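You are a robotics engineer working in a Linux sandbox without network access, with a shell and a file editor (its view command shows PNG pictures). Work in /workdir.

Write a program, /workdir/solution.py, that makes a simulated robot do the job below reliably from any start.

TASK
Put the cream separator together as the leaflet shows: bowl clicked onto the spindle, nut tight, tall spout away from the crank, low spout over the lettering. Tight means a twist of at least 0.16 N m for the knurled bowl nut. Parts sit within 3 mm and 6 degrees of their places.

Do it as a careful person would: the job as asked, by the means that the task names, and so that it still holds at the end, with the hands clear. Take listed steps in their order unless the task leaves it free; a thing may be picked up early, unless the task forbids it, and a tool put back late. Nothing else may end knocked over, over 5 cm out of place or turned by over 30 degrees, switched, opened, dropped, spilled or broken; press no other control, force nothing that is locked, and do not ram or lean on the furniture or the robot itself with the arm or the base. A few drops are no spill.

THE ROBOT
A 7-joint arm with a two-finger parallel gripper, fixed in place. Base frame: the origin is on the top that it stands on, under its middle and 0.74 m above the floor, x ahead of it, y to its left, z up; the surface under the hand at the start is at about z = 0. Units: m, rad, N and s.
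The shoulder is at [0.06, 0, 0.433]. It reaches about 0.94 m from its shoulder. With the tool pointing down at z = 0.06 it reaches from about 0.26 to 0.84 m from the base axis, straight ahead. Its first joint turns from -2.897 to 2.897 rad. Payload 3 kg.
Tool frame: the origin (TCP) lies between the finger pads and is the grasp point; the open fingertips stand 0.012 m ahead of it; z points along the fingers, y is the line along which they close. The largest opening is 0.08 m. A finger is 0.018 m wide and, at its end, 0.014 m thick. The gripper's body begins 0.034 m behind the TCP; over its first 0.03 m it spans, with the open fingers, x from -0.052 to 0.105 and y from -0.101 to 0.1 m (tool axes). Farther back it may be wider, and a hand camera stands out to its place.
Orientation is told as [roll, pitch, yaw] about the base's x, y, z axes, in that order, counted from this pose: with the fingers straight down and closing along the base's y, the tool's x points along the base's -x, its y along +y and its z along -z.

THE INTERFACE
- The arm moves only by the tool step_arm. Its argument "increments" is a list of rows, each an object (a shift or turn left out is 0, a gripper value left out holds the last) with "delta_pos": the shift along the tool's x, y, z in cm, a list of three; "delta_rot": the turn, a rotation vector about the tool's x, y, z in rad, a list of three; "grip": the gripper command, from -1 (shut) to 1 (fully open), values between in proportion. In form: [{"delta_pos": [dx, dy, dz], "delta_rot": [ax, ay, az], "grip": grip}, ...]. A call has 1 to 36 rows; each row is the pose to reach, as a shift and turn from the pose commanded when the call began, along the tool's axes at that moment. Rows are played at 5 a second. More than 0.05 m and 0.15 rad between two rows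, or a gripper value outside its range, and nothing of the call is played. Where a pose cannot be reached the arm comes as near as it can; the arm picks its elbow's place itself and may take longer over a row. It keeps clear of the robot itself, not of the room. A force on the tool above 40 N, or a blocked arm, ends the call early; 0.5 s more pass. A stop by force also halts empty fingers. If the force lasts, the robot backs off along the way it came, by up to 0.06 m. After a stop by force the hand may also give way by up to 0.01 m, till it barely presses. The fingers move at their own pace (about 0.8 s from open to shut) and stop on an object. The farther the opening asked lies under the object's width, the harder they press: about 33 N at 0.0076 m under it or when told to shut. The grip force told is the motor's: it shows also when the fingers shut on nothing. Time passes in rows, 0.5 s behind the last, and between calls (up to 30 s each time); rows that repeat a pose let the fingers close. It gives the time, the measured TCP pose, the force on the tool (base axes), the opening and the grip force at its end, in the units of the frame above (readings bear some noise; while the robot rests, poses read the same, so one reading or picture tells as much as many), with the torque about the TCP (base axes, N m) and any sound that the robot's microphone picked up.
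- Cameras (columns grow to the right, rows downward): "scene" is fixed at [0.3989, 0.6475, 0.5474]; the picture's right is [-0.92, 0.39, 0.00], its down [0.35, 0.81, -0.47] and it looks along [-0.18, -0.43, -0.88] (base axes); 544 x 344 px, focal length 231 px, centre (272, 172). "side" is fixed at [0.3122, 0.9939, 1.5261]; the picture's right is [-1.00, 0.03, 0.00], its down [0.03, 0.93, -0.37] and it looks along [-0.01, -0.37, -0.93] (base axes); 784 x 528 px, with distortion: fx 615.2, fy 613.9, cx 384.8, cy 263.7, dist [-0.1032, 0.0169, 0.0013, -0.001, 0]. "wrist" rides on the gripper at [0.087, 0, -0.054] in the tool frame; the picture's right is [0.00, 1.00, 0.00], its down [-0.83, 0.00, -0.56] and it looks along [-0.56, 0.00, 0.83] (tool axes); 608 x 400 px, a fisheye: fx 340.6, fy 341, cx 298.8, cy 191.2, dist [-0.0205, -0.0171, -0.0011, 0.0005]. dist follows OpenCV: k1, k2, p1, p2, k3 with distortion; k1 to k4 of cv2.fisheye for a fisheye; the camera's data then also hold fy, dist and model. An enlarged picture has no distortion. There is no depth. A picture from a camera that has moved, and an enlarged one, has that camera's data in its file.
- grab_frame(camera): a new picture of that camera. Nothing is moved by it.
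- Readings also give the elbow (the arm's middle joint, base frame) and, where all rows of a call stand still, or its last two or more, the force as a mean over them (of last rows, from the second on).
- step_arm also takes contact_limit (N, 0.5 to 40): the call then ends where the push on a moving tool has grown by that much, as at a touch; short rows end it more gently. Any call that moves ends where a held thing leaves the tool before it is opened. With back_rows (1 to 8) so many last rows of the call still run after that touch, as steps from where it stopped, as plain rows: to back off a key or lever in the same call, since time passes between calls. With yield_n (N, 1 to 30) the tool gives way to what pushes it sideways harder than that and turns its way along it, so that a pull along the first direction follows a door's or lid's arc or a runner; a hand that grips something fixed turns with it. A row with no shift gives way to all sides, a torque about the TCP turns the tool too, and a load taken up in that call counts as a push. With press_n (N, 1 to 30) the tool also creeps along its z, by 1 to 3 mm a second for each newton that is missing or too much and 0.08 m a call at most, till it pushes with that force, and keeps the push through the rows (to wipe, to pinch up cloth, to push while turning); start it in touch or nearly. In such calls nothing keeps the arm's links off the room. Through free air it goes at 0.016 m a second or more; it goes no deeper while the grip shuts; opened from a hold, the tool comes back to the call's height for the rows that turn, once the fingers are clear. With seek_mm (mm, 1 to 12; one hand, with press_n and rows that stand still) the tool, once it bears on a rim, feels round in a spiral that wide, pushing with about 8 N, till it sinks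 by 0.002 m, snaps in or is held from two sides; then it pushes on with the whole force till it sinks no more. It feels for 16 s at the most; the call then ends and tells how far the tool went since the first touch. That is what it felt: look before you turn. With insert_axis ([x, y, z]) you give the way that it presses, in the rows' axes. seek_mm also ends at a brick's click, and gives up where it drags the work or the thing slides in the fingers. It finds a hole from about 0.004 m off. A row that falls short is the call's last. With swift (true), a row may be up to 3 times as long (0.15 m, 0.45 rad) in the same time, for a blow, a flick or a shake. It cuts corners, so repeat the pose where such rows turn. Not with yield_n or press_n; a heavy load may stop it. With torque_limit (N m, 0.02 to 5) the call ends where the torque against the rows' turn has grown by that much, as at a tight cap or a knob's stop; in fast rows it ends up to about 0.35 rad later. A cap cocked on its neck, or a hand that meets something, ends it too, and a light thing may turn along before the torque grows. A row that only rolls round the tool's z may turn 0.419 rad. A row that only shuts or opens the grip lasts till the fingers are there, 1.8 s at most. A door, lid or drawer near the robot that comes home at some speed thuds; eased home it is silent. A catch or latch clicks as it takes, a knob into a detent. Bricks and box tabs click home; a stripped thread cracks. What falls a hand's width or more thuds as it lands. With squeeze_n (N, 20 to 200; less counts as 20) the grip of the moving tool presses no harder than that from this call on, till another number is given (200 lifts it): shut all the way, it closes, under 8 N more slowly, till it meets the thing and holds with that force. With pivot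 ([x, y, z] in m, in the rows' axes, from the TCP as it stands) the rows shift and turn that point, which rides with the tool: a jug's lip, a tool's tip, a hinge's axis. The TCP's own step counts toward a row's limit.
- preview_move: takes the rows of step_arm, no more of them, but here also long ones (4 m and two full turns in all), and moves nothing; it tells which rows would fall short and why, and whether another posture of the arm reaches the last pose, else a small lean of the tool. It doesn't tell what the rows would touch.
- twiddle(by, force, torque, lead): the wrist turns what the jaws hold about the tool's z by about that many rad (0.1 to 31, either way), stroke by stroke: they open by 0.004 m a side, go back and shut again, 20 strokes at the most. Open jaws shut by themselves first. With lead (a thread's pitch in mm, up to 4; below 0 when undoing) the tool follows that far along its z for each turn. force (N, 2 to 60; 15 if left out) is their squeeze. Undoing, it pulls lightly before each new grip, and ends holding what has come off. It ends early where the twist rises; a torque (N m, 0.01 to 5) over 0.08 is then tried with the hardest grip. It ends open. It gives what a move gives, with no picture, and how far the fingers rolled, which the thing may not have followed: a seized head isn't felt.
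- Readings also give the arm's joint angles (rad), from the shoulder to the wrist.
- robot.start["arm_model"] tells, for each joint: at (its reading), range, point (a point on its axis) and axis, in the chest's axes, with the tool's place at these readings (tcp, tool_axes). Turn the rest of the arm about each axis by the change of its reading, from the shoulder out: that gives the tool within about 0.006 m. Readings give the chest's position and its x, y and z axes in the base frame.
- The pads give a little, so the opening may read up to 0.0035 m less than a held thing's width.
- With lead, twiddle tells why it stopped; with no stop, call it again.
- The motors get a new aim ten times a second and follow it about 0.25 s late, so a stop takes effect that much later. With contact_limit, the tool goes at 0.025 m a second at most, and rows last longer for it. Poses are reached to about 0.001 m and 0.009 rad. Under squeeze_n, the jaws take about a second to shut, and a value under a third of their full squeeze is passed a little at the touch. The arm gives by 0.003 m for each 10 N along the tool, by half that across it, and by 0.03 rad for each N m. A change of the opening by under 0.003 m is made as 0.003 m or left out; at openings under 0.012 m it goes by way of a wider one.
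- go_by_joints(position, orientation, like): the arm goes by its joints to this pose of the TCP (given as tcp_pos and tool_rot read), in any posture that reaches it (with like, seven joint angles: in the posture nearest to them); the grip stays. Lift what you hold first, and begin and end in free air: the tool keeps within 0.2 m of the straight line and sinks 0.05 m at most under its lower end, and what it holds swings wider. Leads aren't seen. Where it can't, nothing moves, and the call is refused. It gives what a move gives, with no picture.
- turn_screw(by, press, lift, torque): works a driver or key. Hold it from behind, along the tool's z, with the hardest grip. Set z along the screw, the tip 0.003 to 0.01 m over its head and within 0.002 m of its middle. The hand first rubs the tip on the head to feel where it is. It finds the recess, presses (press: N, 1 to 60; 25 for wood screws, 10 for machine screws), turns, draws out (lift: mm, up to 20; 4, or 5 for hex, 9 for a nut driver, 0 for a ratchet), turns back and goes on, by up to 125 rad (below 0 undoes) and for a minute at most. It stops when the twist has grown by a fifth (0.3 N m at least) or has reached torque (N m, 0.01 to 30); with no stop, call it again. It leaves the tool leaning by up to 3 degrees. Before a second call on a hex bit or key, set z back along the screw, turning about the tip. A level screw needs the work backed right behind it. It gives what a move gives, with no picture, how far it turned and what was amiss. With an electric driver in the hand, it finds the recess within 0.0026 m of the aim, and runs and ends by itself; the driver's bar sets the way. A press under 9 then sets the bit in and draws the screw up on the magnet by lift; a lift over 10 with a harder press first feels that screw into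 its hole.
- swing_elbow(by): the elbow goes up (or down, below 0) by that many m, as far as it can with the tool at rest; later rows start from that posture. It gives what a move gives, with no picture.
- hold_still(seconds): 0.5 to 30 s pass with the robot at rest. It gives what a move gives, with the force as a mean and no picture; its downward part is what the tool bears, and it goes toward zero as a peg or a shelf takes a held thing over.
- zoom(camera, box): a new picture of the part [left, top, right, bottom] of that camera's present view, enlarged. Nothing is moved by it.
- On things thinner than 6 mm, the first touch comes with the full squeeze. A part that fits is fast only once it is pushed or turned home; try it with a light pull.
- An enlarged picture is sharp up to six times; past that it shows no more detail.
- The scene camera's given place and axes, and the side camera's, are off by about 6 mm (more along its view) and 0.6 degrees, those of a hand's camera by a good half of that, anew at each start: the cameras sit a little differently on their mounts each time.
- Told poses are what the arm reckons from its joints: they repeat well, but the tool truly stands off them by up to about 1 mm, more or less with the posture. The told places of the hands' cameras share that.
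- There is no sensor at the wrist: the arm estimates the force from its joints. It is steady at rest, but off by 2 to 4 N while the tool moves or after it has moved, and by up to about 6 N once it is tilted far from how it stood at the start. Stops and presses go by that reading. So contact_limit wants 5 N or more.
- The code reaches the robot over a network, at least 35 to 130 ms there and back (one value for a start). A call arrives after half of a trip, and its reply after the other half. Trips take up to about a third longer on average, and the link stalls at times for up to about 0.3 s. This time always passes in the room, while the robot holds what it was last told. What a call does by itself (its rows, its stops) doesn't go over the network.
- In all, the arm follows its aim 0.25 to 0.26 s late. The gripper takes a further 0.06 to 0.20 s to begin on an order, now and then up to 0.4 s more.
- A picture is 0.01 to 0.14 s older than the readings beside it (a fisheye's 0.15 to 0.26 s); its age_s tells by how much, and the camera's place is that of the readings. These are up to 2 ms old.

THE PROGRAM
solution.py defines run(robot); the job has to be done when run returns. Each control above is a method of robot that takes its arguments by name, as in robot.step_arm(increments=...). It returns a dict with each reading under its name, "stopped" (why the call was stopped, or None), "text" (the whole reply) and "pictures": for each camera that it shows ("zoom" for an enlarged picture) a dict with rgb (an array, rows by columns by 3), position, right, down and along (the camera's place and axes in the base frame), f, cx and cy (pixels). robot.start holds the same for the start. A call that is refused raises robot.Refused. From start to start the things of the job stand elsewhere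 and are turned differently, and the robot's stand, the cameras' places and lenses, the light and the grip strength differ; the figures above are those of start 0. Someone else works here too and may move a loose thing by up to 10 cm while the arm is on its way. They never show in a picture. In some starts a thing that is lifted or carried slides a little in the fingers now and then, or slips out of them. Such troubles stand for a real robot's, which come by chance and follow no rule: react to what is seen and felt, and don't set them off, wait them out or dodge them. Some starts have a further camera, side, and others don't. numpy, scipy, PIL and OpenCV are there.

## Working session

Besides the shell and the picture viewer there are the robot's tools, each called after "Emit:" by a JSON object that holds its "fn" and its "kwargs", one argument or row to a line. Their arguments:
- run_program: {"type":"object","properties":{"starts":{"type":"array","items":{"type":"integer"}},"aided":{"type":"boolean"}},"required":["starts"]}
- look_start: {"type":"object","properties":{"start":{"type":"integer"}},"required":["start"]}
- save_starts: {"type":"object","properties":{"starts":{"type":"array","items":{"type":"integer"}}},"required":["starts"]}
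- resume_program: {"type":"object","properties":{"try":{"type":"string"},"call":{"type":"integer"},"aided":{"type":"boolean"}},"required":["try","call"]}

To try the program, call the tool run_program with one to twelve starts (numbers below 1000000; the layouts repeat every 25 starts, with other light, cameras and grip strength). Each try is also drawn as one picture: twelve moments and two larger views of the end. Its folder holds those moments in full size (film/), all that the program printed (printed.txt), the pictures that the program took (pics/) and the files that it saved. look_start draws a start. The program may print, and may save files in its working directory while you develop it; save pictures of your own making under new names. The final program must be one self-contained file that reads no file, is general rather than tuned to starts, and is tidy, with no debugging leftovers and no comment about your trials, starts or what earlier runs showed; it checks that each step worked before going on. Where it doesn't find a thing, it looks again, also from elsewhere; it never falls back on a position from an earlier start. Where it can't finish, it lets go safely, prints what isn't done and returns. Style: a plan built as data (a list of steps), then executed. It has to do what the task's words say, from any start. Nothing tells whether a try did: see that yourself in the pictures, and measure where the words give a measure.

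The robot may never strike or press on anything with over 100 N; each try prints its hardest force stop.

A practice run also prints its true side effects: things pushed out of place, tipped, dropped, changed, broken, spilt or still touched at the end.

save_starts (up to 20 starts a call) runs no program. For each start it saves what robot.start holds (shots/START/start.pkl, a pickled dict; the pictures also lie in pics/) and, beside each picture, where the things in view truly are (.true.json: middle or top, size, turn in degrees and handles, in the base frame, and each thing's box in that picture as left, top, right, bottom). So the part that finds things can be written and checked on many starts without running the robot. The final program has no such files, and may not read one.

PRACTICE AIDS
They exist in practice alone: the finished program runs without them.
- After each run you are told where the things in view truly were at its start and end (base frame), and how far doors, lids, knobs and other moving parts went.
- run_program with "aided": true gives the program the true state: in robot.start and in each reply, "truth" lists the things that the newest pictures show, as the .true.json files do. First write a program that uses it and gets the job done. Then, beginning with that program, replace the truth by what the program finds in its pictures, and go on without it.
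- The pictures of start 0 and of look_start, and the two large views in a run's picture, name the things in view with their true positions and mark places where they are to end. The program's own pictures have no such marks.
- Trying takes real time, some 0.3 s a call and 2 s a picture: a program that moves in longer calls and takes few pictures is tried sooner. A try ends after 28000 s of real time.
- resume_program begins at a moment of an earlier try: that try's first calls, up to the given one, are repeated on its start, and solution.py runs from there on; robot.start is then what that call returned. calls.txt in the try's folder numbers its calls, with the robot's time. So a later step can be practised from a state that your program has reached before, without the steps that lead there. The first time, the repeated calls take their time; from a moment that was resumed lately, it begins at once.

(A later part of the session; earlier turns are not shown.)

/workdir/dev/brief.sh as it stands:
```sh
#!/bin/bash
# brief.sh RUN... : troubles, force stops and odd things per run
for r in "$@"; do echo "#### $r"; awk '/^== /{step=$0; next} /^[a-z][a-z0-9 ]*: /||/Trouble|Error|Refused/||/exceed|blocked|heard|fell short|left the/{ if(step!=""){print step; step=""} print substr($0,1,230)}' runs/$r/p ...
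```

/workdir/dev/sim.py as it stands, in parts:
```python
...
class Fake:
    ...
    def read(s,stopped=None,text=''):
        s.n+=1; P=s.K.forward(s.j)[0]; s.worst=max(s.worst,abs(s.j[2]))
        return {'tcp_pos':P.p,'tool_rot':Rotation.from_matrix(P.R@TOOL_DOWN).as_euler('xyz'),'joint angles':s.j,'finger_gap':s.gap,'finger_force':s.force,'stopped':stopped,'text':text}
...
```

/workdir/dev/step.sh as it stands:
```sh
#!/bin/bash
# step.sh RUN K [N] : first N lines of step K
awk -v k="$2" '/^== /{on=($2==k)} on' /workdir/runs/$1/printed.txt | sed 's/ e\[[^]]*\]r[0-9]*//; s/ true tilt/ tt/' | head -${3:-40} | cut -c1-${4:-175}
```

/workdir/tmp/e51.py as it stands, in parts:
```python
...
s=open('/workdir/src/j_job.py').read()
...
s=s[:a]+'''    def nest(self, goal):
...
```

```bash
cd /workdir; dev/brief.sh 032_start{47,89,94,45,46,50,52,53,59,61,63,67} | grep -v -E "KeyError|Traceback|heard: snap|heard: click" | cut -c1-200
```

```text
#### 032_start47
== 0 bowl bottom after call 40 real 704s
    #78 step4  t225.2 p[-132.0 -151.1 71.0] e[0.0 0.0 0.0]r0 j-0.01,-0.43 F[0.7 -1.7 -2.6] g0.0/29 stopped in row 4: the held thing left the tool
bowl bottom: it slipped out of the fingers
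== 1 distributor after call 149 real 2049s
    #160 step18  t424.7 p[-376.1 -165.2 136.7] e[0.0 0.0 0.0]r0 j0.00,0.04 F[0.9 -2.2 -1.3] g0.0/28 stopped in row 6: the held thing left the tool
distributor: it slipped out of the fingers
== 7 disc 6 after call 288 real 3725s
    #299 step18  t716.6 p[282.9 -65.0 138.2] e[0.0 0.0 0.0]r0 j0.09,-0.10 F[0.8 -2.0 -1.8] g0.0/26 stopped in row 4: the held thing left the tool
disc 6: it slipped out of the fingers
== 16 stopper after call 528 real 8261s
#### 032_start89
== 0 bowl bottom after call 40 real 583s
== 16 stopper after call 378 real 7064s
#### 032_start94
== 0 bowl bottom after call 43 real 621s
== 16 stopper after call 409 real 6468s
#### 032_start45
== 0 bowl bottom after call 40 real 541s
== 16 stopper after call 378 real 6350s
#### 032_start46
== 0 bowl bottom after call 43 real 745s
bowl bottom: things are not where they were
bowl bottom: there was no room for the hand round it
== 16 stopper after call 564 real 8285s
#### 032_start50
== 0 bowl bottom after call 40 real 756s
== 3 disc 2 after call 124 real 1862s
disc 2: it does not go down
== 8 top disc after call 235 real 3600s
    #245 step16  t481.9 p[-98.5 -91.7 238.8] e[0.0 0.0 0.0]r0 j0.24,-0.06 F[1.1 -0.8 -1.6] g0.0/25 heard: thud stopped in row 11: the held thing left the tool
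top disc: it slipped out of the fingers
top disc: it does not go down
== 9 hood after call 276 real 4143s
hood: it does not go down
== 16 stopper after call 477 real 8173s
    #501 go_b0  t1093.6 p[-262.6 -46.6 192.8] e[-0.2 0.8 0.1]r3 j-0.07,-1.18 F[0.7 -0.8 0.5] g0.0/24 heard: thud stopped: the held thing left the tool
#### 032_start52
== 0 bowl bottom after call 40 real 653s
== 5 disc 4 after call 131 real 1635s
disc 4: things are not where they were
== 6 disc 5 after call 156 real 1862s
    #166 step11  t327.5 p[134.9 -149.4 194.3] e[0.0 0.0 0.0]r0 j0.35,-0.27 F[0.6 1.3 0.5] g0.0/32 heard: thud stopped in row 4: the held thing left the tool
disc 5: it slipped out of the fingers
== 12 low spout after call 295 real 5758s
    #306 step18  t742.9 p[-336.1 -61.0 210.9] e[0.0 0.0 0.0]r0 j0.25,-0.15 F[0.8 1.3 -0.2] g0.0/29 stopped in row 4: the held thing left the tool
low spout: it slipped out of the fingers
== 16 stopper after call 406 real 6696s
#### 032_start53
== 0 bowl bottom after call 40 real 753s
== 5 disc 4 after call 182 real 2887s
disc 4: things are not where they were
== 7 disc 6 after call 231 real 3583s
disc 6: it does not go down
== 9 hood after call 281 real 4504s
      4 hood: it does not go down
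== 16 stopper after call 543 real 10632s
#### 032_start59
== 0 bowl bottom after call 40 real 681s
bowl bottom: there was no room for the hand round it
== 9 hood after call 345 real 3797s
hood: it does not go down
== 10 nut after call 382 real 4832s
nut: things are not where they were
== 16 stopper after call 540 real 7800s
#### 032_start61
== 0 bowl bottom after call 41 real 575s
== 16 stopper after call 375 real 6428s
#### 032_start63
== 0 bowl bottom after call 42 real 537s
== 4 disc 3 after call 115 real 1316s
    #123 step4  t267.5 p[-37.4 -182.0 70.0] e[0.0 0.0 0.0]r0 j-0.01,-0.22 F[0.8 -0.1 -1.2] g0.0/26 stopped in row 4: the held thing left the tool
disc 3: it slipped out of the fingers
== 12 low spout after call 328 real 5612s
low spout: things are not where they were
== 16 stopper after call 428 real 6481s
#### 032_start67
== 0 bowl bottom after call 40 real 724s
== 3 disc 2 after call 104 real 1379s
    #112 step4  t235.8 p[-225.5 -148.3 70.5] e[0.0 0.0 0.0]r0 j-0.06,0.13 F[0.8 -0.6 -0.1] g0.0/24 stopped in row 4: the held thing left the tool
disc 2: it slipped out of the fingers
== 16 stopper after call 405 real 6414s
```

```bash
cd /workdir; dev/step.sh 032_start53 9 130 200
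```

```text
== 9 hood after call 281 real 4504s
  any_grasp (1.8s): HOOD grip 0 z113 open 48 lean 15 tool tilt 16
    #282 step1  t651.7 p[1.4 -0.1 257.3] j0.31,0.10 F[1.0 0.6 -2.2] g47.6/0 
    #283 go_b0  t653.4 p[-94.2 49.0 194.2] j0.24,0.07 F[1.4 -0.9 1.4] g47.6/0 
    #284 go_b0  t654.9 p[-151.0 114.7 153.1] j0.16,0.01 F[2.9 -1.3 -1.1] g47.6/0 
  inspect@285: HOOD [-149.8 115.7 0.9] tilt 0.1 yaw -81 s0.85 moved [1.4 0.8 0.5]
    #286 step3  t657.0 p[-149.6 113.0 135.5] j0.15,-0.02 F[1.2 0.0 1.2] g47.6/0 
    #287 step1 {'contact_limit': 6} t658.5 p[-149.9 113.7 113.8] j0.04,-0.00 F[0.7 0.4 0.9] g47.6/0 
    #288 step1 {'squeeze_n': 200.0} t659.8 p[-149.9 113.7 113.8] j0.04,0.00 F[0.7 0.3 0.8] g31.5/38 
    #289 step4  t661.2 p[-149.8 113.9 154.0] j0.05,0.02 F[1.4 -0.4 -2.5] g31.5/38 
  in_hand@290: HOOD [-150.5 115.9 40.7] tilt 0.2 yaw -81 s0.83 moved [0.3 -0.8 -0.7]
    #291 go_b0  t663.7 p[-150.0 113.8 216.7] j0.04,0.03 F[-0.3 -3.0 -3.7] g31.5/38 
    #292 go_b0  t664.9 p[-150.0 114.0 278.9] j0.04,0.03 F[0.9 -0.4 -1.8] g31.5/39 
    #293 go_b0  t666.0 p[-149.8 113.8 329.2] j0.04,0.03 F[0.0 -1.1 -2.8] g31.5/38 
    #294 go_b0  t667.8 p[-46.6 21.1 354.2] j0.05,-0.14 F[0.6 -1.9 -1.5] g31.5/38 
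    #295 go_b0  t668.8 p[4.8 -0.4 357.7] j0.05,-0.21 F[0.0 -1.0 -2.6] g31.5/38 
  in_hand@296: HOOD [3.1 0.3 244.9] tilt 0.4 yaw -1 s0.79 moved [-0.3 -0.0 0.5]
    #297 step2  t670.8 p[4.4 -0.6 341.3] j0.05,-0.23 F[-0.3 0.3 -0.2] g31.5/38 
    #298 step18 {'yield_n': 3, 'contact_limit': 10} t675.0 p[4.2 -0.6 288.9] j0.05,-0.23 F[-1.0 -0.2 1.2] g31.5/38 
    #299 step18 {'yield_n': 3, 'contact_limit': 10} t679.2 p[4.8 -1.5 235.8] j0.04,-0.26 F[0.5 1.0 0.2] g31.5/38 
    #300 step8 {'yield_n': 3, 'contact_limit': 10} t681.2 p[4.1 -1.9 223.1] j0.04,-0.26 F[1.5 -1.8 0.2] g31.5/38 stopped in row 7: touch
    #301 step4 {'yield_n': 3, 'contact_limit': 10} t682.3 p[4.0 -2.0 223.0] j0.04,-0.26 F[0.5 -4.1 1.8] g31.5/38 stopped in row 3: touch
  in_hand@302: HOOD [-0.9 2.3 110.2] tilt 2.5 yaw -1 s0.78 moved [-1.0 -3.6 -0.1]
    #303 step4 {'press_n': 8, 'seek_mm': 3, 'insert_axis': [-0.22992439907208248, -0.032110051551808586, 0.9726786289935039]} t690.3 p[2.0 -3.0 222.6] j0.04,-0.25 F[-1.0 0.4 -0.2] g31.5/38 the tool we
    #304 step4 {'yield_n': 3, 'contact_limit': 10} t691.4 p[2.2 -3.0 222.4] j0.04,-0.25 F[0.7 -1.1 0.0] g31.5/37 stopped in row 3: touch
    #305 step18 {'yield_n': 3} t695.6 p[2.2 -3.0 329.2] j0.05,-0.18 F[0.2 -0.1 -2.2] g31.5/38 
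    #306 step2 {'yield_n': 3} t696.6 p[2.7 -3.3 341.6] j0.05,-0.18 F[-0.4 -1.6 -2.4] g31.5/38 
hood: it does not go down
    #307 step2  t697.7 p[4.9 -1.3 357.1] j0.05,-0.17 F[0.6 -0.9 -3.6] g31.5/38 
  in_hand@308: HOOD [4.1 -0.6 245.4] tilt 0.8 yaw 3 s0.82 moved [-0.2 1.1 1.3]
    #309 step2  t699.6 p[5.2 -0.7 340.8] j0.06,-0.20 F[1.5 -1.6 0.3] g31.5/38 
    #310 step18 {'yield_n': 3, 'contact_limit': 10} t703.9 p[5.4 -0.6 287.6] j0.07,-0.24 F[1.5 0.2 -1.9] g31.5/38 
    #311 step18 {'yield_n': 3, 'contact_limit': 10} t708.1 p[5.4 -0.7 234.8] j0.07,-0.32 F[-0.4 0.4 0.2] g31.5/38 
    #312 step8 {'yield_n': 3, 'contact_limit': 10} t709.9 p[4.8 -0.9 222.9] j0.07,-0.33 F[-0.4 -0.1 0.8] g31.5/38 stopped in row 6: touch
    #313 step4 {'yield_n': 3, 'contact_limit': 10} t711.0 p[4.8 -0.8 222.7] j0.07,-0.33 F[-2.2 0.4 3.1] g31.5/38 stopped in row 3: touch
  in_hand@314: HOOD [-0.6 -2.7 110.7] tilt 2.2 yaw 2 s0.82 moved [-0.6 -1.6 -0.4]
    #315 step4 {'press_n': 8, 'seek_mm': 3, 'insert_axis': [-0.2074817648644393, 0.032276024381154456, 0.9777062828369696]} t719.4 p[4.5 -1.1 222.0] j0.07,-0.33 F[-1.1 0.2 -2.0] g31.5/38 the tool went
    #316 step4 {'yield_n': 3, 'contact_limit': 10} t720.4 p[4.4 -0.9 221.8] j0.07,-0.33 F[0.2 -0.7 -1.7] g31.5/38 stopped in row 3: touch
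    #317 step18 {'yield_n': 3} t724.7 p[4.8 -1.5 328.6] j0.07,-0.21 F[1.8 -0.9 -1.5] g31.5/38 
    #318 step2 {'yield_n': 3} t725.7 p[4.2 -1.2 340.4] j0.07,-0.21 F[-1.0 0.8 -1.2] g31.5/38 
hood: it does not go down
    #319 step11  t728.7 p[-198.6 -61.7 362.0] j-0.17,-0.17 F[0.9 0.6 -1.4] g31.5/38 
    #320 step11  t731.6 p[-199.1 -62.2 137.0] j-0.16,-0.16 F[0.1 1.8 -2.7] g31.5/38 
  in_hand@321: HOOD [-199.1 -60.5 25.3] tilt 0.6 yaw -40 s0.81 moved [-0.4 0.5 0.4]
    #322 step1  t733.2 p[-199.1 -62.1 136.7] j-0.17,-0.17 F[0.9 2.9 -1.7] g31.5/38 
    #323 step14 {'contact_limit': 6} t736.8 p[-198.4 -62.1 112.2] j-0.16,-0.17 F[0.4 -1.3 -1.2] g31.5/38 stopped in row 14: touch
    #324 step1  t737.8 p[-198.4 -62.1 112.2] j-0.16,-0.17 F[0.2 -1.3 -0.7] g37.5/0 
    #325 step4  t739.2 p[-198.9 -60.8 167.4] j-0.17,-0.18 F[0.6 -1.8 -0.7] g37.5/0 
    #326 step1  t740.5 p[-198.9 -61.1 167.4] j-0.17,-0.18 F[0.5 -2.1 0.5] g69.4/0 
  park (83.7s): HOOD [-199.4 -60.1 0.1] tilt 0.2 yaw -39 s0.00
  any_grasp (0.1s): HOOD grip 0 z113 open 48 lean 0 tool tilt 0
    #327 step1  t744.9 p[-198.9 -61.1 167.4] j-0.17,-0.18 F[0.6 -2.1 0.5] g47.5/0 
    #328 step4  t746.3 p[-199.3 -60.7 153.0] j-0.05,0.05 F[-0.5 0.7 1.0] g47.5/0 
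  inspect@329: HOOD [-199.8 -60.6 0.7] tilt 0.0 yaw -113 s0.87 moved [0.3 -0.4 0.6]
    #330 step3  t748.5 p[-199.3 -60.0 135.2] j-0.04,0.05 F[2.0 -0.7 0.2] g47.5/0 
    #331 step1 {'contact_limit': 6} t750.0 p[-199.8 -61.1 113.9] j-0.03,0.06 F[1.6 -1.7 -1.1] g47.5/0 
    #332 step1 {'squeeze_n': 200.0} t751.5 p[-200.0 -60.7 113.8] j-0.03,0.06 F[2.0 -2.2 -0.4] g31.5/38 
    #333 step4  t752.9 p[-200.6 -60.2 153.9] j-0.04,0.04 F[-1.2 -1.8 -1.5] g31.5/38 
  in_hand@334: HOOD [-200.3 -59.5 40.8] tilt 0.4 yaw -114 s0.82 moved [-0.3 0.1 -0.2]
    #335 step15  t757.6 p[3.1 -0.6 357.8] j0.17,0.07 F[1.5 -0.6 -1.5] g31.5/38 
  in_hand@336: HOOD [2.0 -0.9 243.9] tilt 0.2 yaw -91 s0.84 moved [0.0 -0.7 -0.8]
    #337 step2  t759.5 p[2.6 -0.7 341.6] j0.17,0.07 F[-1.4 -1.5 0.1] g31.5/38 
    #338 step18 {'yield_n': 3, 'contact_limit': 10} t763.7 p[3.0 -0.9 288.4] j0.17,0.06 F[-1.3 -0.5 0.8] g31.5/38 
    #339 step18 {'yield_n': 3, 'contact_limit': 10} t768.0 p[2.8 -0.9 234.8] j0.18,0.02 F[5.7 -1.8 -1.8] g31.5/38 
    #340 step7 {'yield_n': 3, 'contact_limit': 10} t769.7 p[2.1 -0.6 223.9] j0.18,0.01 F[0.2 -0.9 -0.6] g31.5/38 stopped in row 6: touch
    #341 step4 {'yield_n': 3, 'contact_limit': 10} t770.8 p[1.3 -1.8 222.9] j0.18,0.01 F[0.6 -1.0 1.6] g31.5/38 stopped in row 3: touch
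    #342 step4 {'yield_n': 3, 'contact_limit': 10} t772.0 p[1.0 -2.5 222.6] j0.17,0.02 F[0.5 -1.6 1.2] g31.5/38 stopped in row 3: touch
  in_hand@343: HOOD [1.6 2.7 109.9] tilt 2.5 yaw -91 s0.78 moved [0.5 1.4 1.1]
    #344 step4 {'press_n': 8, 'seek_mm': 3, 'insert_axis': [-0.036991558411180805, -0.038963428563236424, 0.998555694911861]} t790.1 p[1.2 -1.1 221.2] j0.18,0.00 F[1.3 -1.9 3.7] g31.2/37 the tool went
    #345 step4 {'yield_n': 3, 'contact_limit': 10} t791.4 p[0.7 -2.4 220.3] j0.18,-0.00 F[0.6 -0.3 -2.2] g31.1/37 stopped in row 4: touch
    #346 step18 {'yield_n': 3} t795.6 p[1.3 -2.6 324.2] j0.14,0.12 F[1.4 -2.1 -4.3] g30.9/36 
    #347 step3 {'yield_n': 3} t796.8 p[0.2 -2.5 341.9] j0.14,0.12 F[0.5 -0.5 -4.3] g30.9/36 
hood: it does not go down
    #348 step3  t798.2 p[1.8 -0.6 358.3] j0.14,0.10 F[0.2 -1.2 -4.1] g30.9/36 
    #349 step1  t799.0 p[3.2 -1.1 357.3] j0.16,0.05 F[0.2 -1.6 -1.5] g30.9/36 
  in_hand@350: HOOD [1.7 -0.0 246.4] tilt 0.3 yaw -90 s0.83 moved [-0.3 -0.6 1.9]
    #351 step2  t801.1 p[3.6 -1.2 338.7] j0.16,0.06 F[1.0 -0.2 1.0] g30.9/37 
    #352 step18 {'yield_n': 3, 'contact_limit': 10} t805.4 p[3.6 -1.6 285.5] j0.17,0.03 F[-1.5 -0.7 -1.6] g30.9/36 
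    #353 step18 {'yield_n': 3, 'contact_limit': 10} t809.6 p[3.2 -3.0 231.3] j0.17,0.02 F[1.8 -1.3 -0.5] g30.9/36 
    #354 step7 {'yield_n': 3, 'contact_limit': 10} t811.3 p[3.5 -2.3 221.1] j0.17,0.01 F[0.1 0.4 -0.9] g30.8/36 stopped in row 6: touch
    #355 step4 {'yield_n': 3, 'contact_limit': 10} t812.5 p[3.3 -3.4 219.9] j0.17,0.00 F[1.6 -1.9 -0.4] g29.3/37 stopped in row 3: touch
    #356 step4 {'yield_n': 3, 'contact_limit': 10} t813.7 p[3.4 -3.5 219.7] j0.17,0.00 F[0.4 -3.7 1.3] g29.3/38 stopped in row 3: touch
  in_hand@357: HOOD [1.3 1.3 109.2] tilt 1.8 yaw -87 s0.78 moved [-0.6 -1.6 0.4]
    #358 step4 {'press_n': 8, 'seek_mm': 3, 'insert_axis': [-0.03699155841118081, -0.02997497062485003, 0.9988659198022283]} t819.0 p[5.0 -2.6 219.9] j0.17,-0.02 F[0.2 -1.8 0.2] g29.3/38 the tool went
    #359 step4 {'yield_n': 3, 'contact_limit': 10} t820.1 p[4.5 -2.8 219.4] j0.17,-0.02 F[-0.9 -0.9 1.4] g29.3/38 stopped in row 3: touch
    #360 step18 {'yield_n': 3} t824.4 p[4.5 -2.3 326.5] j0.14,0.08 F[-0.3 0.0 -3.8] g29.3/38 
    #361 step2 {'yield_n': 3} t825.4 p[4.3 -3.2 338.8] j0.14,0.08 F[-0.5 0.3 -3.9] g29.3/38 
hood: it does not go down
    #362 step9  t828.0 p[-197.9 -63.6 354.4] j-0.12,-0.04 F[1.0 0.0 -2.3] g29.3/37 
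    #363 step1  t828.9 p[-196.8 -61.6 361.1] j-0.11,-0.06 F[0.6 -0.1 -2.7] g29.3/38 
    #364 step11  t831.7 p[-197.2 -62.5 135.5] j-0.09,0.01 F[0.8 -1.9 -1.1] g29.3/37 
  in_hand@365: HOOD [-201.7 -60.3 25.3] tilt 0.9 yaw -98 s0.83 moved [-0.4 -0.8 0.3]
    #366 step1  t833.4 p[-197.1 -62.9 134.8] j-0.06,0.04 F[0.6 -1.2 1.1] g29.3/38 
    #367 step14 {'contact_limit': 6} t837.1 p[-196.9 -62.8 110.7] j-0.05,0.05 F[-0.8 0.9 0.5] g29.3/38 stopped in row 14: touch
    #368 step1  t838.1 p[-196.9 -62.8 110.7] j-0.05,0.05 F[-0.5 1.1 -0.4] g38.4/0 
    #369 step4  t839.5 p[-196.7 -62.4 166.1] j-0.07,0.02 F[-0.3 -0.4 -0.7] g38.4/0 
    #370 step1  t840.8 p[-196.7 -62.4 165.8] j-0.07,0.02 F[-0.4 -0.4 -0.7] g70.3/0 
  park (89.7s): HOOD [-199.5 -60.5 0.0] tilt 0.1 yaw -99 s0.00
  any_grasp (0.1s): HOOD grip 0 z113 open 48 lean 0 tool tilt 0
    #371 step1  t846.4 p[-196.7 -62.4 165.7] j-0.07,0.02 F[-0.4 -0.3 -0.8] g48.3/0 
    #372 step9  t848.8 p[-199.8 -60.4 151.9] j-0.17,0.17 F[0.8 0.7 1.0] g48.3/0 
  inspect@373: HOOD [-199.6 -60.2 0.5] tilt 0.1 yaw -130 s0.87 moved [-0.4 0.0 0.5]
    #374 step3  t851.0 p[-199.6 -60.1 135.4] j-0.15,0.20 F[-0.2 -0.1 0.9] g48.3/0 
    #375 step1 {'contact_limit': 6} t852.5 p[-199.4 -60.3 113.6] j-0.11,0.22 F[0.9 0.0 2.8] g48.3/0 
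    #376 step1 {'squeeze_n': 200.0} t853.7 p[-199.5 -60.3 113.6] j-0.11,0.22 F[1.3 -0.1 2.9] g29.3/38 
    #377 step4  t855.2 p[-199.4 -60.1 153.3] j-0.17,0.16 F[1.5 -0.2 -3.1] g29.3/38 
  in_hand@378: HOOD [-199.6 -59.8 40.6] tilt 0.1 yaw -128 s0.83 moved [-0.5 0.1 0.2]
    #379 step18  t860.2 p[-31.0 -19.4 354.1] j-0.12,-0.03 F[0.3 -0.6 -2.2] g29.3/38 
    #380 step3  t861.5 p[2.0 -1.2 357.6] j-0.09,-0.04 F[1.8 -0.9 -1.8] g29.3/38 
  in_hand@381: HOOD [2.1 -1.4 244.8] tilt 0.1 yaw -60 s0.86 moved [-0.0 0.1 -0.1]
    #382 step2  t863.4 p[2.4 -0.9 341.3] j-0.09,-0.04 F[1.5 1.0 -0.3] g29.3/38 
    #383 step18 {'yield_n': 3, 'contact_limit': 10} t867.6 p[2.3 -0.5 288.7] j-0.11,0.00 F[-0.2 1.4 0.0] g29.3/38 
    #384 step18 {'yield_n': 3, 'contact_limit': 10} t871.8 p[2.0 -1.4 235.4] j-0.12,0.08 F[0.1 -0.7 -1.0] g29.3/38 
    #385 step8 {'yield_n': 3, 'contact_limit': 10} t873.5 p[2.7 -1.4 224.2] j-0.12,0.10 F[1.0 0.9 0.7] g29.3/38 stopped in row 6: touch
    #386 step5 {'yield_n': 3, 'contact_limit': 10} t874.8 p[1.5 -1.1 222.3] j-0.12,0.10 F[1.6 0.1 1.1] g29.3/38 stopped in row 4: touch
    #387 step4 {'yield_n': 3, 'contact_limit': 10} t875.9 p[1.5 -1.1 222.2] j-0.12,0.10 F[1.4 1.3 1.0] g29.3/38 stopped in row 3: touch
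  in_hand@388: HOOD [0.0 0.0 109.3] tilt 1.1 yaw -59 s0.85 moved [-0.9 -3.3 -0.1]
    #389 step4 {'press_n': 8, 'seek_mm': 3, 'insert_axis': [0.05197656850149629, -0.0029959404199542718, 0.9986438107092084]} t881.4 p[0.6 0.0 215.5] j-0.12,0.12 F[0.0 -1.2 1.8] g29.3/38 the tool went
    #390 step2 {'yield_n': 3, 'contact_limit': 10} t882.6 p[0.7 -0.1 215.4] j-0.12,0.12 F[0.3 1.3 1.4] g29.3/38 stopped in row 2: touch
    #391 step1  t883.6 p[0.7 -0.1 215.4] j-0.12,0.12 F[0.0 1.3 1.1] g38.4/0 
    #392 step4  t885.0 p[0.3 -0.1 269.9] j-0.11,0.05 F[0.5 -1.3 -2.2] g38.4/0 
    #393 step1  t886.2 p[0.3 -0.3 270.4] j-0.11,0.05 F[0.6 -1.3 -2.2] g70.3/0 
  seat HOOD [0.6 -0.2 102.9] tilt 0.1 yaw -58 s0.85 off [-1.9 0.4 0.6]
```

```bash
cd /workdir; for r in 032_start{53,50,59,47,89}; do echo "## $r"; grep -E "^  seat|find_housing|does not go" runs/$r/printed.txt | cut -c1-110; done
```

```text
## 032_start53
  find_housing (97.7s): [0.435 0.13  0.01 ] 1.570 corr [-0.0 -0.2 -2.5] [2.7 2.4 -6.2]
  seat BOWL [-0.5 -0.6 96.5] tilt 1.3 yaw 1 s0.67 off [-0.5 -0.6 0.0]
  seat DISTRIBUTOR [-0.0 -0.6 101.4] tilt 0.2 yaw 90 s0.84 off [-2.5 0.1 -0.9]
  seat DISC [-0.3 -0.1 112.3] tilt 0.2 yaw -177 s0.73 off [-2.8 0.5 0.3]
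  seat DISC [0.1 0.2 122.5] tilt 0.0 yaw -94 s0.79 off [-2.4 0.8 0.5]
  seat DISC [0.4 0.2 132.4] tilt 0.2 yaw 61 s0.77 off [-2.0 0.8 0.4]
  seat DISC [0.6 -0.4 142.4] tilt 0.1 yaw -90 s0.83 off [-1.8 0.2 0.4]
  seat DISC [0.6 -0.4 152.7] tilt 0.1 yaw 89 s0.80 off [-1.9 0.2 0.7]
disc 6: it does not go down
  seat DISC [0.4 0.1 162.5] tilt 0.1 yaw 168 s0.82 off [-2.1 0.7 0.5]
  seat TOP_DISC [0.1 -0.2 171.6] tilt 0.1 yaw 91 s0.87 off [-2.4 0.4 -0.4]
hood: it does not go down
hood: it does not go down
hood: it does not go down
hood: it does not go down
  seat HOOD [0.6 -0.2 102.9] tilt 0.1 yaw -58 s0.85 off [-1.9 0.4 0.6]
  seat NUT [0.4 -0.7 210.9] tilt 0.9 yaw -73 s0.79 off [-2.1 -0.1 0.7]
  seat TALL_SPOUT [-0.0 -1.0 118.0] tilt 1.0 yaw 180 s0.90 off [0.0 1.0 -0.3]
  seat LOW_SPOUT [0.8 1.1 198.0] tilt 0.0 yaw -90 s0.79 off [-0.1 0.8 -0.2]
  seat CHAMBER [-0.3 0.0 232.1] tilt 0.1 yaw -117 s0.83 off [-1.1 -1.0 -0.1]
  seat FLOAT [-0.5 -0.4 242.2] tilt 0.1 yaw 177 s0.81 off [-0.2 -0.3 0.0]
  seat TANK [-0.7 -0.3 263.3] tilt 0.2 yaw 118 s0.82 off [-0.4 -0.2 0.8]
## 032_start50
  find_housing (98.3s): [0.251 0.364 0.01 ] 2.357 corr [-1.3 1.3 0.9] [-4.8 -7.3 -3.7]
  seat BOWL [0.2 -0.0 96.1] tilt 1.2 yaw 6 s0.65 off [0.2 -0.0 -0.4]
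  seat DISTRIBUTOR [0.3 0.0 101.7] tilt 0.0 yaw 148 s0.81 off [-2.3 0.8 -0.6]
  seat DISC [-0.0 0.2 111.9] tilt 0.1 yaw 91 s0.77 off [-2.7 0.9 -0.1]
disc 2: it does not go down
  seat DISC [-0.0 -0.4 122.0] tilt 0.1 yaw 62 s0.84 off [-2.7 0.3 -0.0]
  seat DISC [0.4 -0.3 132.2] tilt 0.2 yaw -2 s0.82 off [-2.3 0.5 0.2]
  seat DISC [0.2 -0.2 142.3] tilt 0.1 yaw -61 s0.79 off [-2.4 0.6 0.3]
  seat DISC [0.8 0.1 152.0] tilt 0.0 yaw -63 s0.81 off [-1.8 0.9 -0.0]
  seat DISC [0.4 -0.1 161.9] tilt 0.1 yaw -89 s0.84 off [-2.2 0.6 -0.1]
top disc: it does not go down
  seat TOP_DISC [0.3 0.2 171.3] tilt 0.1 yaw 94 s0.83 off [-2.4 0.9 -0.7]
hood: it does not go down
  seat HOOD [-0.3 -0.2 102.4] tilt 0.1 yaw -117 s0.81 off [-2.9 0.5 0.1]
  seat NUT [0.5 0.1 210.1] tilt 0.6 yaw -103 s0.77 off [-2.2 0.8 -0.1]
  seat TALL_SPOUT [0.5 0.5 117.4] tilt 0.2 yaw -180 s0.89 off [-0.5 -0.5 -0.9]
  seat LOW_SPOUT [-0.2 -0.5 197.7] tilt 0.2 yaw -90 s0.84 off [0.7 -0.5 -0.5]
  seat CHAMBER [0.2 -0.2 231.7] tilt 0.2 yaw 178 s0.85 off [0.3 0.3 -0.5]
  seat FLOAT [0.3 0.6 241.5] tilt 0.1 yaw 2 s0.81 off [0.2 0.9 -0.7]
  seat TANK [0.1 0.1 262.7] tilt 0.1 yaw 152 s0.85 off [-0.0 0.3 0.2]
## 032_start59
  find_housing (92.0s): [0.385 0.18  0.01 ] 1.569 corr [-1.0 -2.1 4.2] [-1.9 0.3 1.0]
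  seat BOWL [-0.8 -0.6 96.4] tilt 0.6 yaw 30 s0.69 off [-0.8 -0.6 -0.1]
  seat DISTRIBUTOR [-0.2 -0.1 102.0] tilt 0.1 yaw 90 s0.84 off [-0.4 -0.4 -0.3]
  seat DISC [-0.1 -0.4 112.1] tilt 0.1 yaw -58 s0.81 off [-0.4 -0.7 0.1]
  seat DISC [-0.1 -0.1 121.9] tilt 0.2 yaw 26 s0.83 off [-0.4 -0.3 -0.1]
  seat DISC [0.2 0.1 132.2] tilt 0.2 yaw -29 s0.85 off [-0.0 -0.1 0.2]
  seat DISC [-0.7 -0.0 142.2] tilt 0.2 yaw -145 s0.84 off [-1.0 -0.3 0.2]
  seat DISC [0.1 0.3 152.2] tilt 0.1 yaw -59 s0.86 off [-0.2 0.1 0.2]
  seat DISC [0.2 0.1 162.2] tilt 0.2 yaw -64 s0.85 off [-0.1 -0.1 0.2]
  seat TOP_DISC [-0.1 0.3 171.4] tilt 0.1 yaw 90 s0.89 off [-0.3 0.1 -0.6]
hood: it does not go down
  seat HOOD [-0.3 0.4 102.4] tilt 0.1 yaw -151 s0.85 off [-0.5 0.2 0.1]
  seat NUT [0.6 0.4 210.7] tilt 1.1 yaw 140 s0.77 off [0.4 0.2 0.5]
  seat TALL_SPOUT [0.6 0.3 117.7] tilt 0.2 yaw 180 s0.90 off [-0.6 -0.3 -0.6]
  seat LOW_SPOUT [0.6 0.6 197.8] tilt 0.4 yaw -90 s0.86 off [-0.4 0.3 -0.4]
  seat CHAMBER [0.9 -0.4 231.7] tilt 0.1 yaw -120 s0.86 off [-0.0 -1.1 -0.5]
  seat FLOAT [0.6 0.5 241.6] tilt 0.1 yaw 34 s0.83 off [-0.2 0.9 -0.6]
  seat TANK [0.8 -0.3 263.0] tilt 0.1 yaw -179 s0.83 off [0.0 0.1 0.5]
## 032_start47
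  find_housing (99.2s): [0.386 0.18  0.01 ] 1.567 corr [1.4 -0.2 1.1] [5.4 -3.8 4.2]
  seat BOWL [-0.4 1.0 96.2] tilt 1.2 yaw -0 s0.74 off [-0.4 1.0 -0.3]
  seat DISTRIBUTOR [0.4 0.6 102.3] tilt 0.2 yaw 0 s0.81 off [-1.5 -1.7 0.0]
  seat DISC [0.6 0.5 112.5] tilt 0.3 yaw 88 s0.76 off [-1.3 -1.8 0.5]
  seat DISC [0.7 0.5 122.8] tilt 0.1 yaw 177 s0.84 off [-1.1 -1.8 0.8]
  seat DISC [0.6 0.8 132.6] tilt 0.1 yaw -159 s0.84 off [-1.3 -1.5 0.6]
  seat DISC [0.6 0.7 142.5] tilt 0.2 yaw 117 s0.81 off [-1.3 -1.6 0.5]
  seat DISC [0.4 1.0 152.5] tilt 0.1 yaw 117 s0.82 off [-1.5 -1.3 0.5]
  seat DISC [0.2 0.4 162.6] tilt 0.1 yaw -119 s0.84 off [-1.7 -1.9 0.6]
  seat TOP_DISC [-0.1 0.4 171.9] tilt 0.1 yaw -178 s0.88 off [-2.0 -1.9 -0.1]
  seat HOOD [-0.8 1.1 102.9] tilt 0.5 yaw 89 s0.72 off [-2.7 -1.2 0.6]
  seat NUT [-0.2 0.9 211.2] tilt 0.9 yaw -37 s0.77 off [-2.1 -1.4 1.0]
  seat TALL_SPOUT [-0.3 0.4 118.0] tilt 0.1 yaw -180 s0.90 off [0.3 -0.4 -0.3]
  seat LOW_SPOUT [-1.1 -0.2 198.3] tilt 0.6 yaw -90 s0.85 off [0.5 -0.6 0.1]
  seat CHAMBER [-0.6 -0.6 232.3] tilt 0.1 yaw -124 s0.83 off [0.2 -0.6 0.1]
  seat FLOAT [1.1 0.9 242.9] tilt 0.1 yaw 154 s0.88 off [1.6 1.5 0.7]
  seat TANK [-0.1 -0.4 263.4] tilt 0.2 yaw 60 s0.81 off [0.5 0.2 0.9]
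## 032_start89
  find_housing (91.9s): [0.287 0.329 0.01 ] 2.356 corr [2.7 2.4 3.9] [-0.2 -1.0 4.1]
  seat BOWL [-0.1 0.4 97.0] tilt 0.2 yaw -59 s0.70 off [-0.1 0.4 0.5]
  seat DISTRIBUTOR [0.0 0.2 101.4] tilt 0.1 yaw -92 s0.83 off [0.5 -0.4 -0.9]
  seat DISC [-0.2 -0.0 112.1] tilt 0.2 yaw -92 s0.69 off [0.2 -0.6 0.1]
  seat DISC [0.1 0.4 122.0] tilt 0.1 yaw 113 s0.76 off [0.6 -0.2 0.0]
  seat DISC [-0.3 0.2 132.5] tilt 0.2 yaw 63 s0.81 off [0.1 -0.4 0.5]
  seat DISC [-0.2 0.3 142.7] tilt 0.3 yaw 59 s0.75 off [0.3 -0.3 0.7]
  seat DISC [-0.3 0.3 152.4] tilt 0.1 yaw -119 s0.83 off [0.2 -0.3 0.4]
  seat DISC [0.0 -0.0 162.3] tilt 0.1 yaw 60 s0.77 off [0.5 -0.6 0.3]
  seat TOP_DISC [0.5 -0.2 171.6] tilt 0.1 yaw 60 s0.84 off [1.0 -0.8 -0.4]
  seat HOOD [-0.5 0.2 103.1] tilt 0.2 yaw 153 s0.83 off [-0.0 -0.4 0.8]
  seat NUT [0.2 0.8 210.8] tilt 0.7 yaw -159 s0.78 off [0.7 0.2 0.6]
  seat TALL_SPOUT [0.3 -0.0 117.8] tilt 0.6 yaw -180 s0.90 off [-0.3 0.0 -0.5]
  seat LOW_SPOUT [0.6 0.6 198.3] tilt 0.3 yaw -90 s0.82 off [0.4 0.4 0.1]
  seat CHAMBER [0.2 -0.0 231.7] tilt 0.2 yaw -93 s0.78 off [-0.2 -0.7 -0.5]
  seat FLOAT [0.4 0.9 241.9] tilt 0.2 yaw 94 s0.79 off [0.3 1.0 -0.3]
  seat TANK [0.5 0.1 263.4] tilt 0.1 yaw 150 s0.82 off [0.4 0.1 0.9]
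```

```bash
cd /workdir; cat > tmp/u02.py <<'E'
import re,glob,numpy as np
np.set_printoptions(precision=1,suppress=True,linewidth=200)
for f in sorted(glob.glob('/workdir/runs/03[012]_start*/printed.txt')):
    S=re.findall(r'^  seat (\w+) \[([^\]]*)\] tilt ([\d.]+).*off \[([^\]]*)\]',open(f).read(),re.M)
    P=lambda n,k=1:np.array([[float(x) for x in s[k].split()][:2] for s in S if s[0] in n])
    d=P(('DISC','TOP_DISC','DISTRIBUTOR'))
    if len(d)<6: continue
    T=open(f).read()
    print(f.split('/')[-2],'bowl',P(('BOWL',))[0],[s[2] for s in S if s[0]=='BOWL'][0],'discs',d.mean(0),'sd',d.std(0),'off',P(('DISC',),3).mean(0),'hood',P(('HOOD',)).ravel(),'nut',P(('NUT',)).ravel(),'nogo',re.findall(r'^(\w+).*does not go down',T,re.M), 'seeks',T.count('seek_mm'))
E
python3 tmp/u02.py
```

```text
030_start25 bowl [ 1.1 -1.2] 0.4 discs [ 0.4 -0.3] sd [0.3 0.2] off [-1.7  1. ] hood [-0.7 -0.5] nut [-0.6 -0.8] nogo [] seeks 2
030_start26 bowl [0.  0.9] 0.1 discs [0.2 0.8] sd [0.2 0.2] off [ 0.2 -0.4] hood [-0.7  2. ] nut [-0.1  1.6] nogo [] seeks 0
030_start28 bowl [-0.3  0.1] 0.7 discs [ 0.2 -0.1] sd [0.2 0.4] off [-1.1 -0.1] hood [0.6 0.3] nut [-0.2  0.3] nogo ['disc'] seeks 4
030_start35 bowl [-0.2  0. ] 0.0 discs [0. 0.] sd [0.3 0.2] off [0.1 0. ] hood [0.4 0.5] nut [-0.4 -0.2] nogo [] seeks 0
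030_start36 bowl [-0.1  0.3] 0.1 discs [0.1 0.4] sd [0.2 0.3] off [ 0.1 -0.2] hood [0.4 0.4] nut [0.5 0. ] nogo ['hood'] seeks 1
030_start39 bowl [-0.2  0.4] 0.1 discs [0.1 0.4] sd [0.2 0.2] off [0.6 0.1] hood [] nut [] nogo [] seeks 0
030_start40 bowl [-0.4  0.1] 0.1 discs [-0.3  0.2] sd [0.2 0.2] off [ 0.3 -0. ] hood [-0.4  0.2] nut [-1.2  0.2] nogo ['hood'] seeks 1
030_start41 bowl [0.6 0.7] 0.8 discs [0.8 0.2] sd [0.2 0.3] off [-1.5  0.3] hood [0.8 0.1] nut [0.5 0.4] nogo ['distributor'] seeks 2
030_start42 bowl [ 1.3 -1.4] 0.2 discs [ 0.3 -0.6] sd [0.2 0.2] off [-0.8  0.8] hood [0.1 0.2] nut [ 0.4 -0.5] nogo [] seeks 1
030_start43 bowl [0.1 0.7] 0.5 discs [0.3 0.4] sd [0.2 0.2] off [-0.7  0.3] hood [1.  0.1] nut [ 0. -0.] nogo ['hood'] seeks 1
030_start44 bowl [-0.1  0.5] 0.2 discs [-0.1  0.3] sd [0.3 0.2] off [ 0.4 -0.6] hood [-0.   0.5] nut [-1.1  1. ] nogo [] seeks 0
030_start62 bowl [0.  0.2] 0.1 discs [0.1 0. ] sd [0.3 0.3] off [-0.1 -0.1] hood [ 0.2 -0.2] nut [-0.   0.5] nogo [] seeks 1
031_start20 bowl [0.  0.2] 0.0 discs [0.2 0.3] sd [0.2 0.3] off [0.1 0.1] hood [ 0.  -0.1] nut [-0.4  0.7] nogo [] seeks 2
031_start21 bowl [-1.   0.4] 1.5 discs [0.  0.2] sd [0.2 0.3] off [-2.3  0.2] hood [ 0.1 -0.2] nut [0.5 0.5] nogo ['disc'] seeks 5
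031_start22 bowl [ 0.2 -0.7] 0.3 discs [ 0.1 -0.3] sd [0.2 0.2] off [-0.3 -0.2] hood [] nut [] nogo [] seeks 0
031_start23 bowl [-0.3  0. ] 0.1 discs [-0.1 -0.1] sd [0.2 0.2] off [0.2 0. ] hood [0.1 0.2] nut [0.1 1.1] nogo [] seeks 1
031_start24 bowl [ 0.  -0.2] 0.0 discs [ 0.2 -0.2] sd [0.3 0.3] off [0.2 0.2] hood [-0.3 -0.4] nut [ 0.  -0.3] nogo [] seeks 1
031_start51 bowl [-0.1  0.3] 0.1 discs [0.1 0.2] sd [0.2 0.3] off [ 0.3 -0.3] hood [-1.  -0.1] nut [0.1 0.5] nogo [] seeks 1
031_start56 bowl [ 0.3 -0.4] 0.5 discs [ 0.3 -0.1] sd [0.2 0.3] off [-1.2 -0.3] hood [0.6 0.4] nut [-0.2  0.1] nogo ['disc'] seeks 3
031_start58 bowl [ 1.  -0.3] 0.5 discs [0.3 0. ] sd [0.2 0.3] off [-1.3 -0.5] hood [0.8 0.5] nut [ 0.1 -0.1] nogo [] seeks 1
031_start64 bowl [-0.   0.6] 0.2 discs [0.1 0.5] sd [0.2 0.2] off [ 0.5 -0.4] hood [] nut [] nogo [] seeks 0
031_start65 bowl [-0.7  0.1] 0.1 discs [-0.6  0. ] sd [0.2 0.3] off [0.3 0. ] hood [0.1 0.5] nut [-0.6  0.5] nogo [] seeks 0
031_start68 bowl [-0.3  0.4] 0.6 discs [0.1 0.3] sd [0.2 0.2] off [-0.9  0.1] hood [ 0.2 -0.1] nut [ 0.3 -0.3] nogo [] seeks 0
032_start45 bowl [-0.6  0.4] 0.2 discs [-0.5  0. ] sd [0.3 0.2] off [ 0.6 -0.5] hood [ 0.  -0.3] nut [-0.4  0.6] nogo [] seeks 0
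032_start46 bowl [-0.9  0.9] 1.6 discs [0.4 0.1] sd [0.2 0.2] off [-2.3  0.3] hood [-0.1  0.4] nut [0.1 0.5] nogo [] seeks 5
032_start47 bowl [-0.4  1. ] 1.2 discs [0.4 0.6] sd [0.2 0.2] off [-1.4 -1.6] hood [-0.8  1.1] nut [-0.2  0.9] nogo [] seeks 3
032_start50 bowl [ 0.2 -0. ] 1.2 discs [ 0.3 -0.1] sd [0.2 0.2] off [-2.4  0.6] hood [-0.3 -0.2] nut [0.5 0.1] nogo ['disc', 'top', 'hood'] seeks 9
032_start52 bowl [-0.4  0.4] 0.3 discs [-0.3  0.2] sd [0.2 0.3] off [ 0.5 -0.5] hood [0.2 1. ] nut [0.1 0.3] nogo [] seeks 0
032_start53 bowl [-0.5 -0.6] 1.3 discs [ 0.2 -0.1] sd [0.3 0.3] off [-2.2  0.5] hood [ 0.6 -0.2] nut [ 0.4 -0.7] nogo ['disc', 'hood', 'hood', 'hood', 'hood'] seeks 11
032_start59 bowl [-0.8 -0.6] 0.6 discs [-0.1  0. ] sd [0.3 0.2] off [-0.4 -0.2] hood [-0.3  0.4] nut [0.6 0.4] nogo ['hood'] seeks 1
032_start61 bowl [-0.1  0. ] 0.1 discs [ 0.  -0.2] sd [0.2 0.3] off [ 0.4 -0.1] hood [ 0.1 -0.6] nut [-0.6  0.7] nogo [] seeks 0
032_start63 bowl [-0.2  0.2] 0.0 discs [ 0.  -0.1] sd [0.2 0.2] off [ 0.2 -0.3] hood [-0.2  0.3] nut [-0.5 -0.4] nogo [] seeks 0
032_start67 bowl [-0.6  0.3] 0.7 discs [0.1 0.2] sd [0.2 0.3] off [-0.7  0.2] hood [ 0.3 -0.5] nut [0.1 0.1] nogo [] seeks 0
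032_start89 bowl [-0.1  0.4] 0.2 discs [-0.1  0.2] sd [0.2 0.2] off [ 0.3 -0.4] hood [-0.5  0.2] nut [0.2 0.8] nogo [] seeks 1
032_start94 bowl [0.  0.5] 0.2 discs [0.2 0.3] sd [0.3 0.2] off [ 0.4 -0.4] hood [-0.2  0.4] nut [-0.4  0.8] nogo [] seeks 0
```

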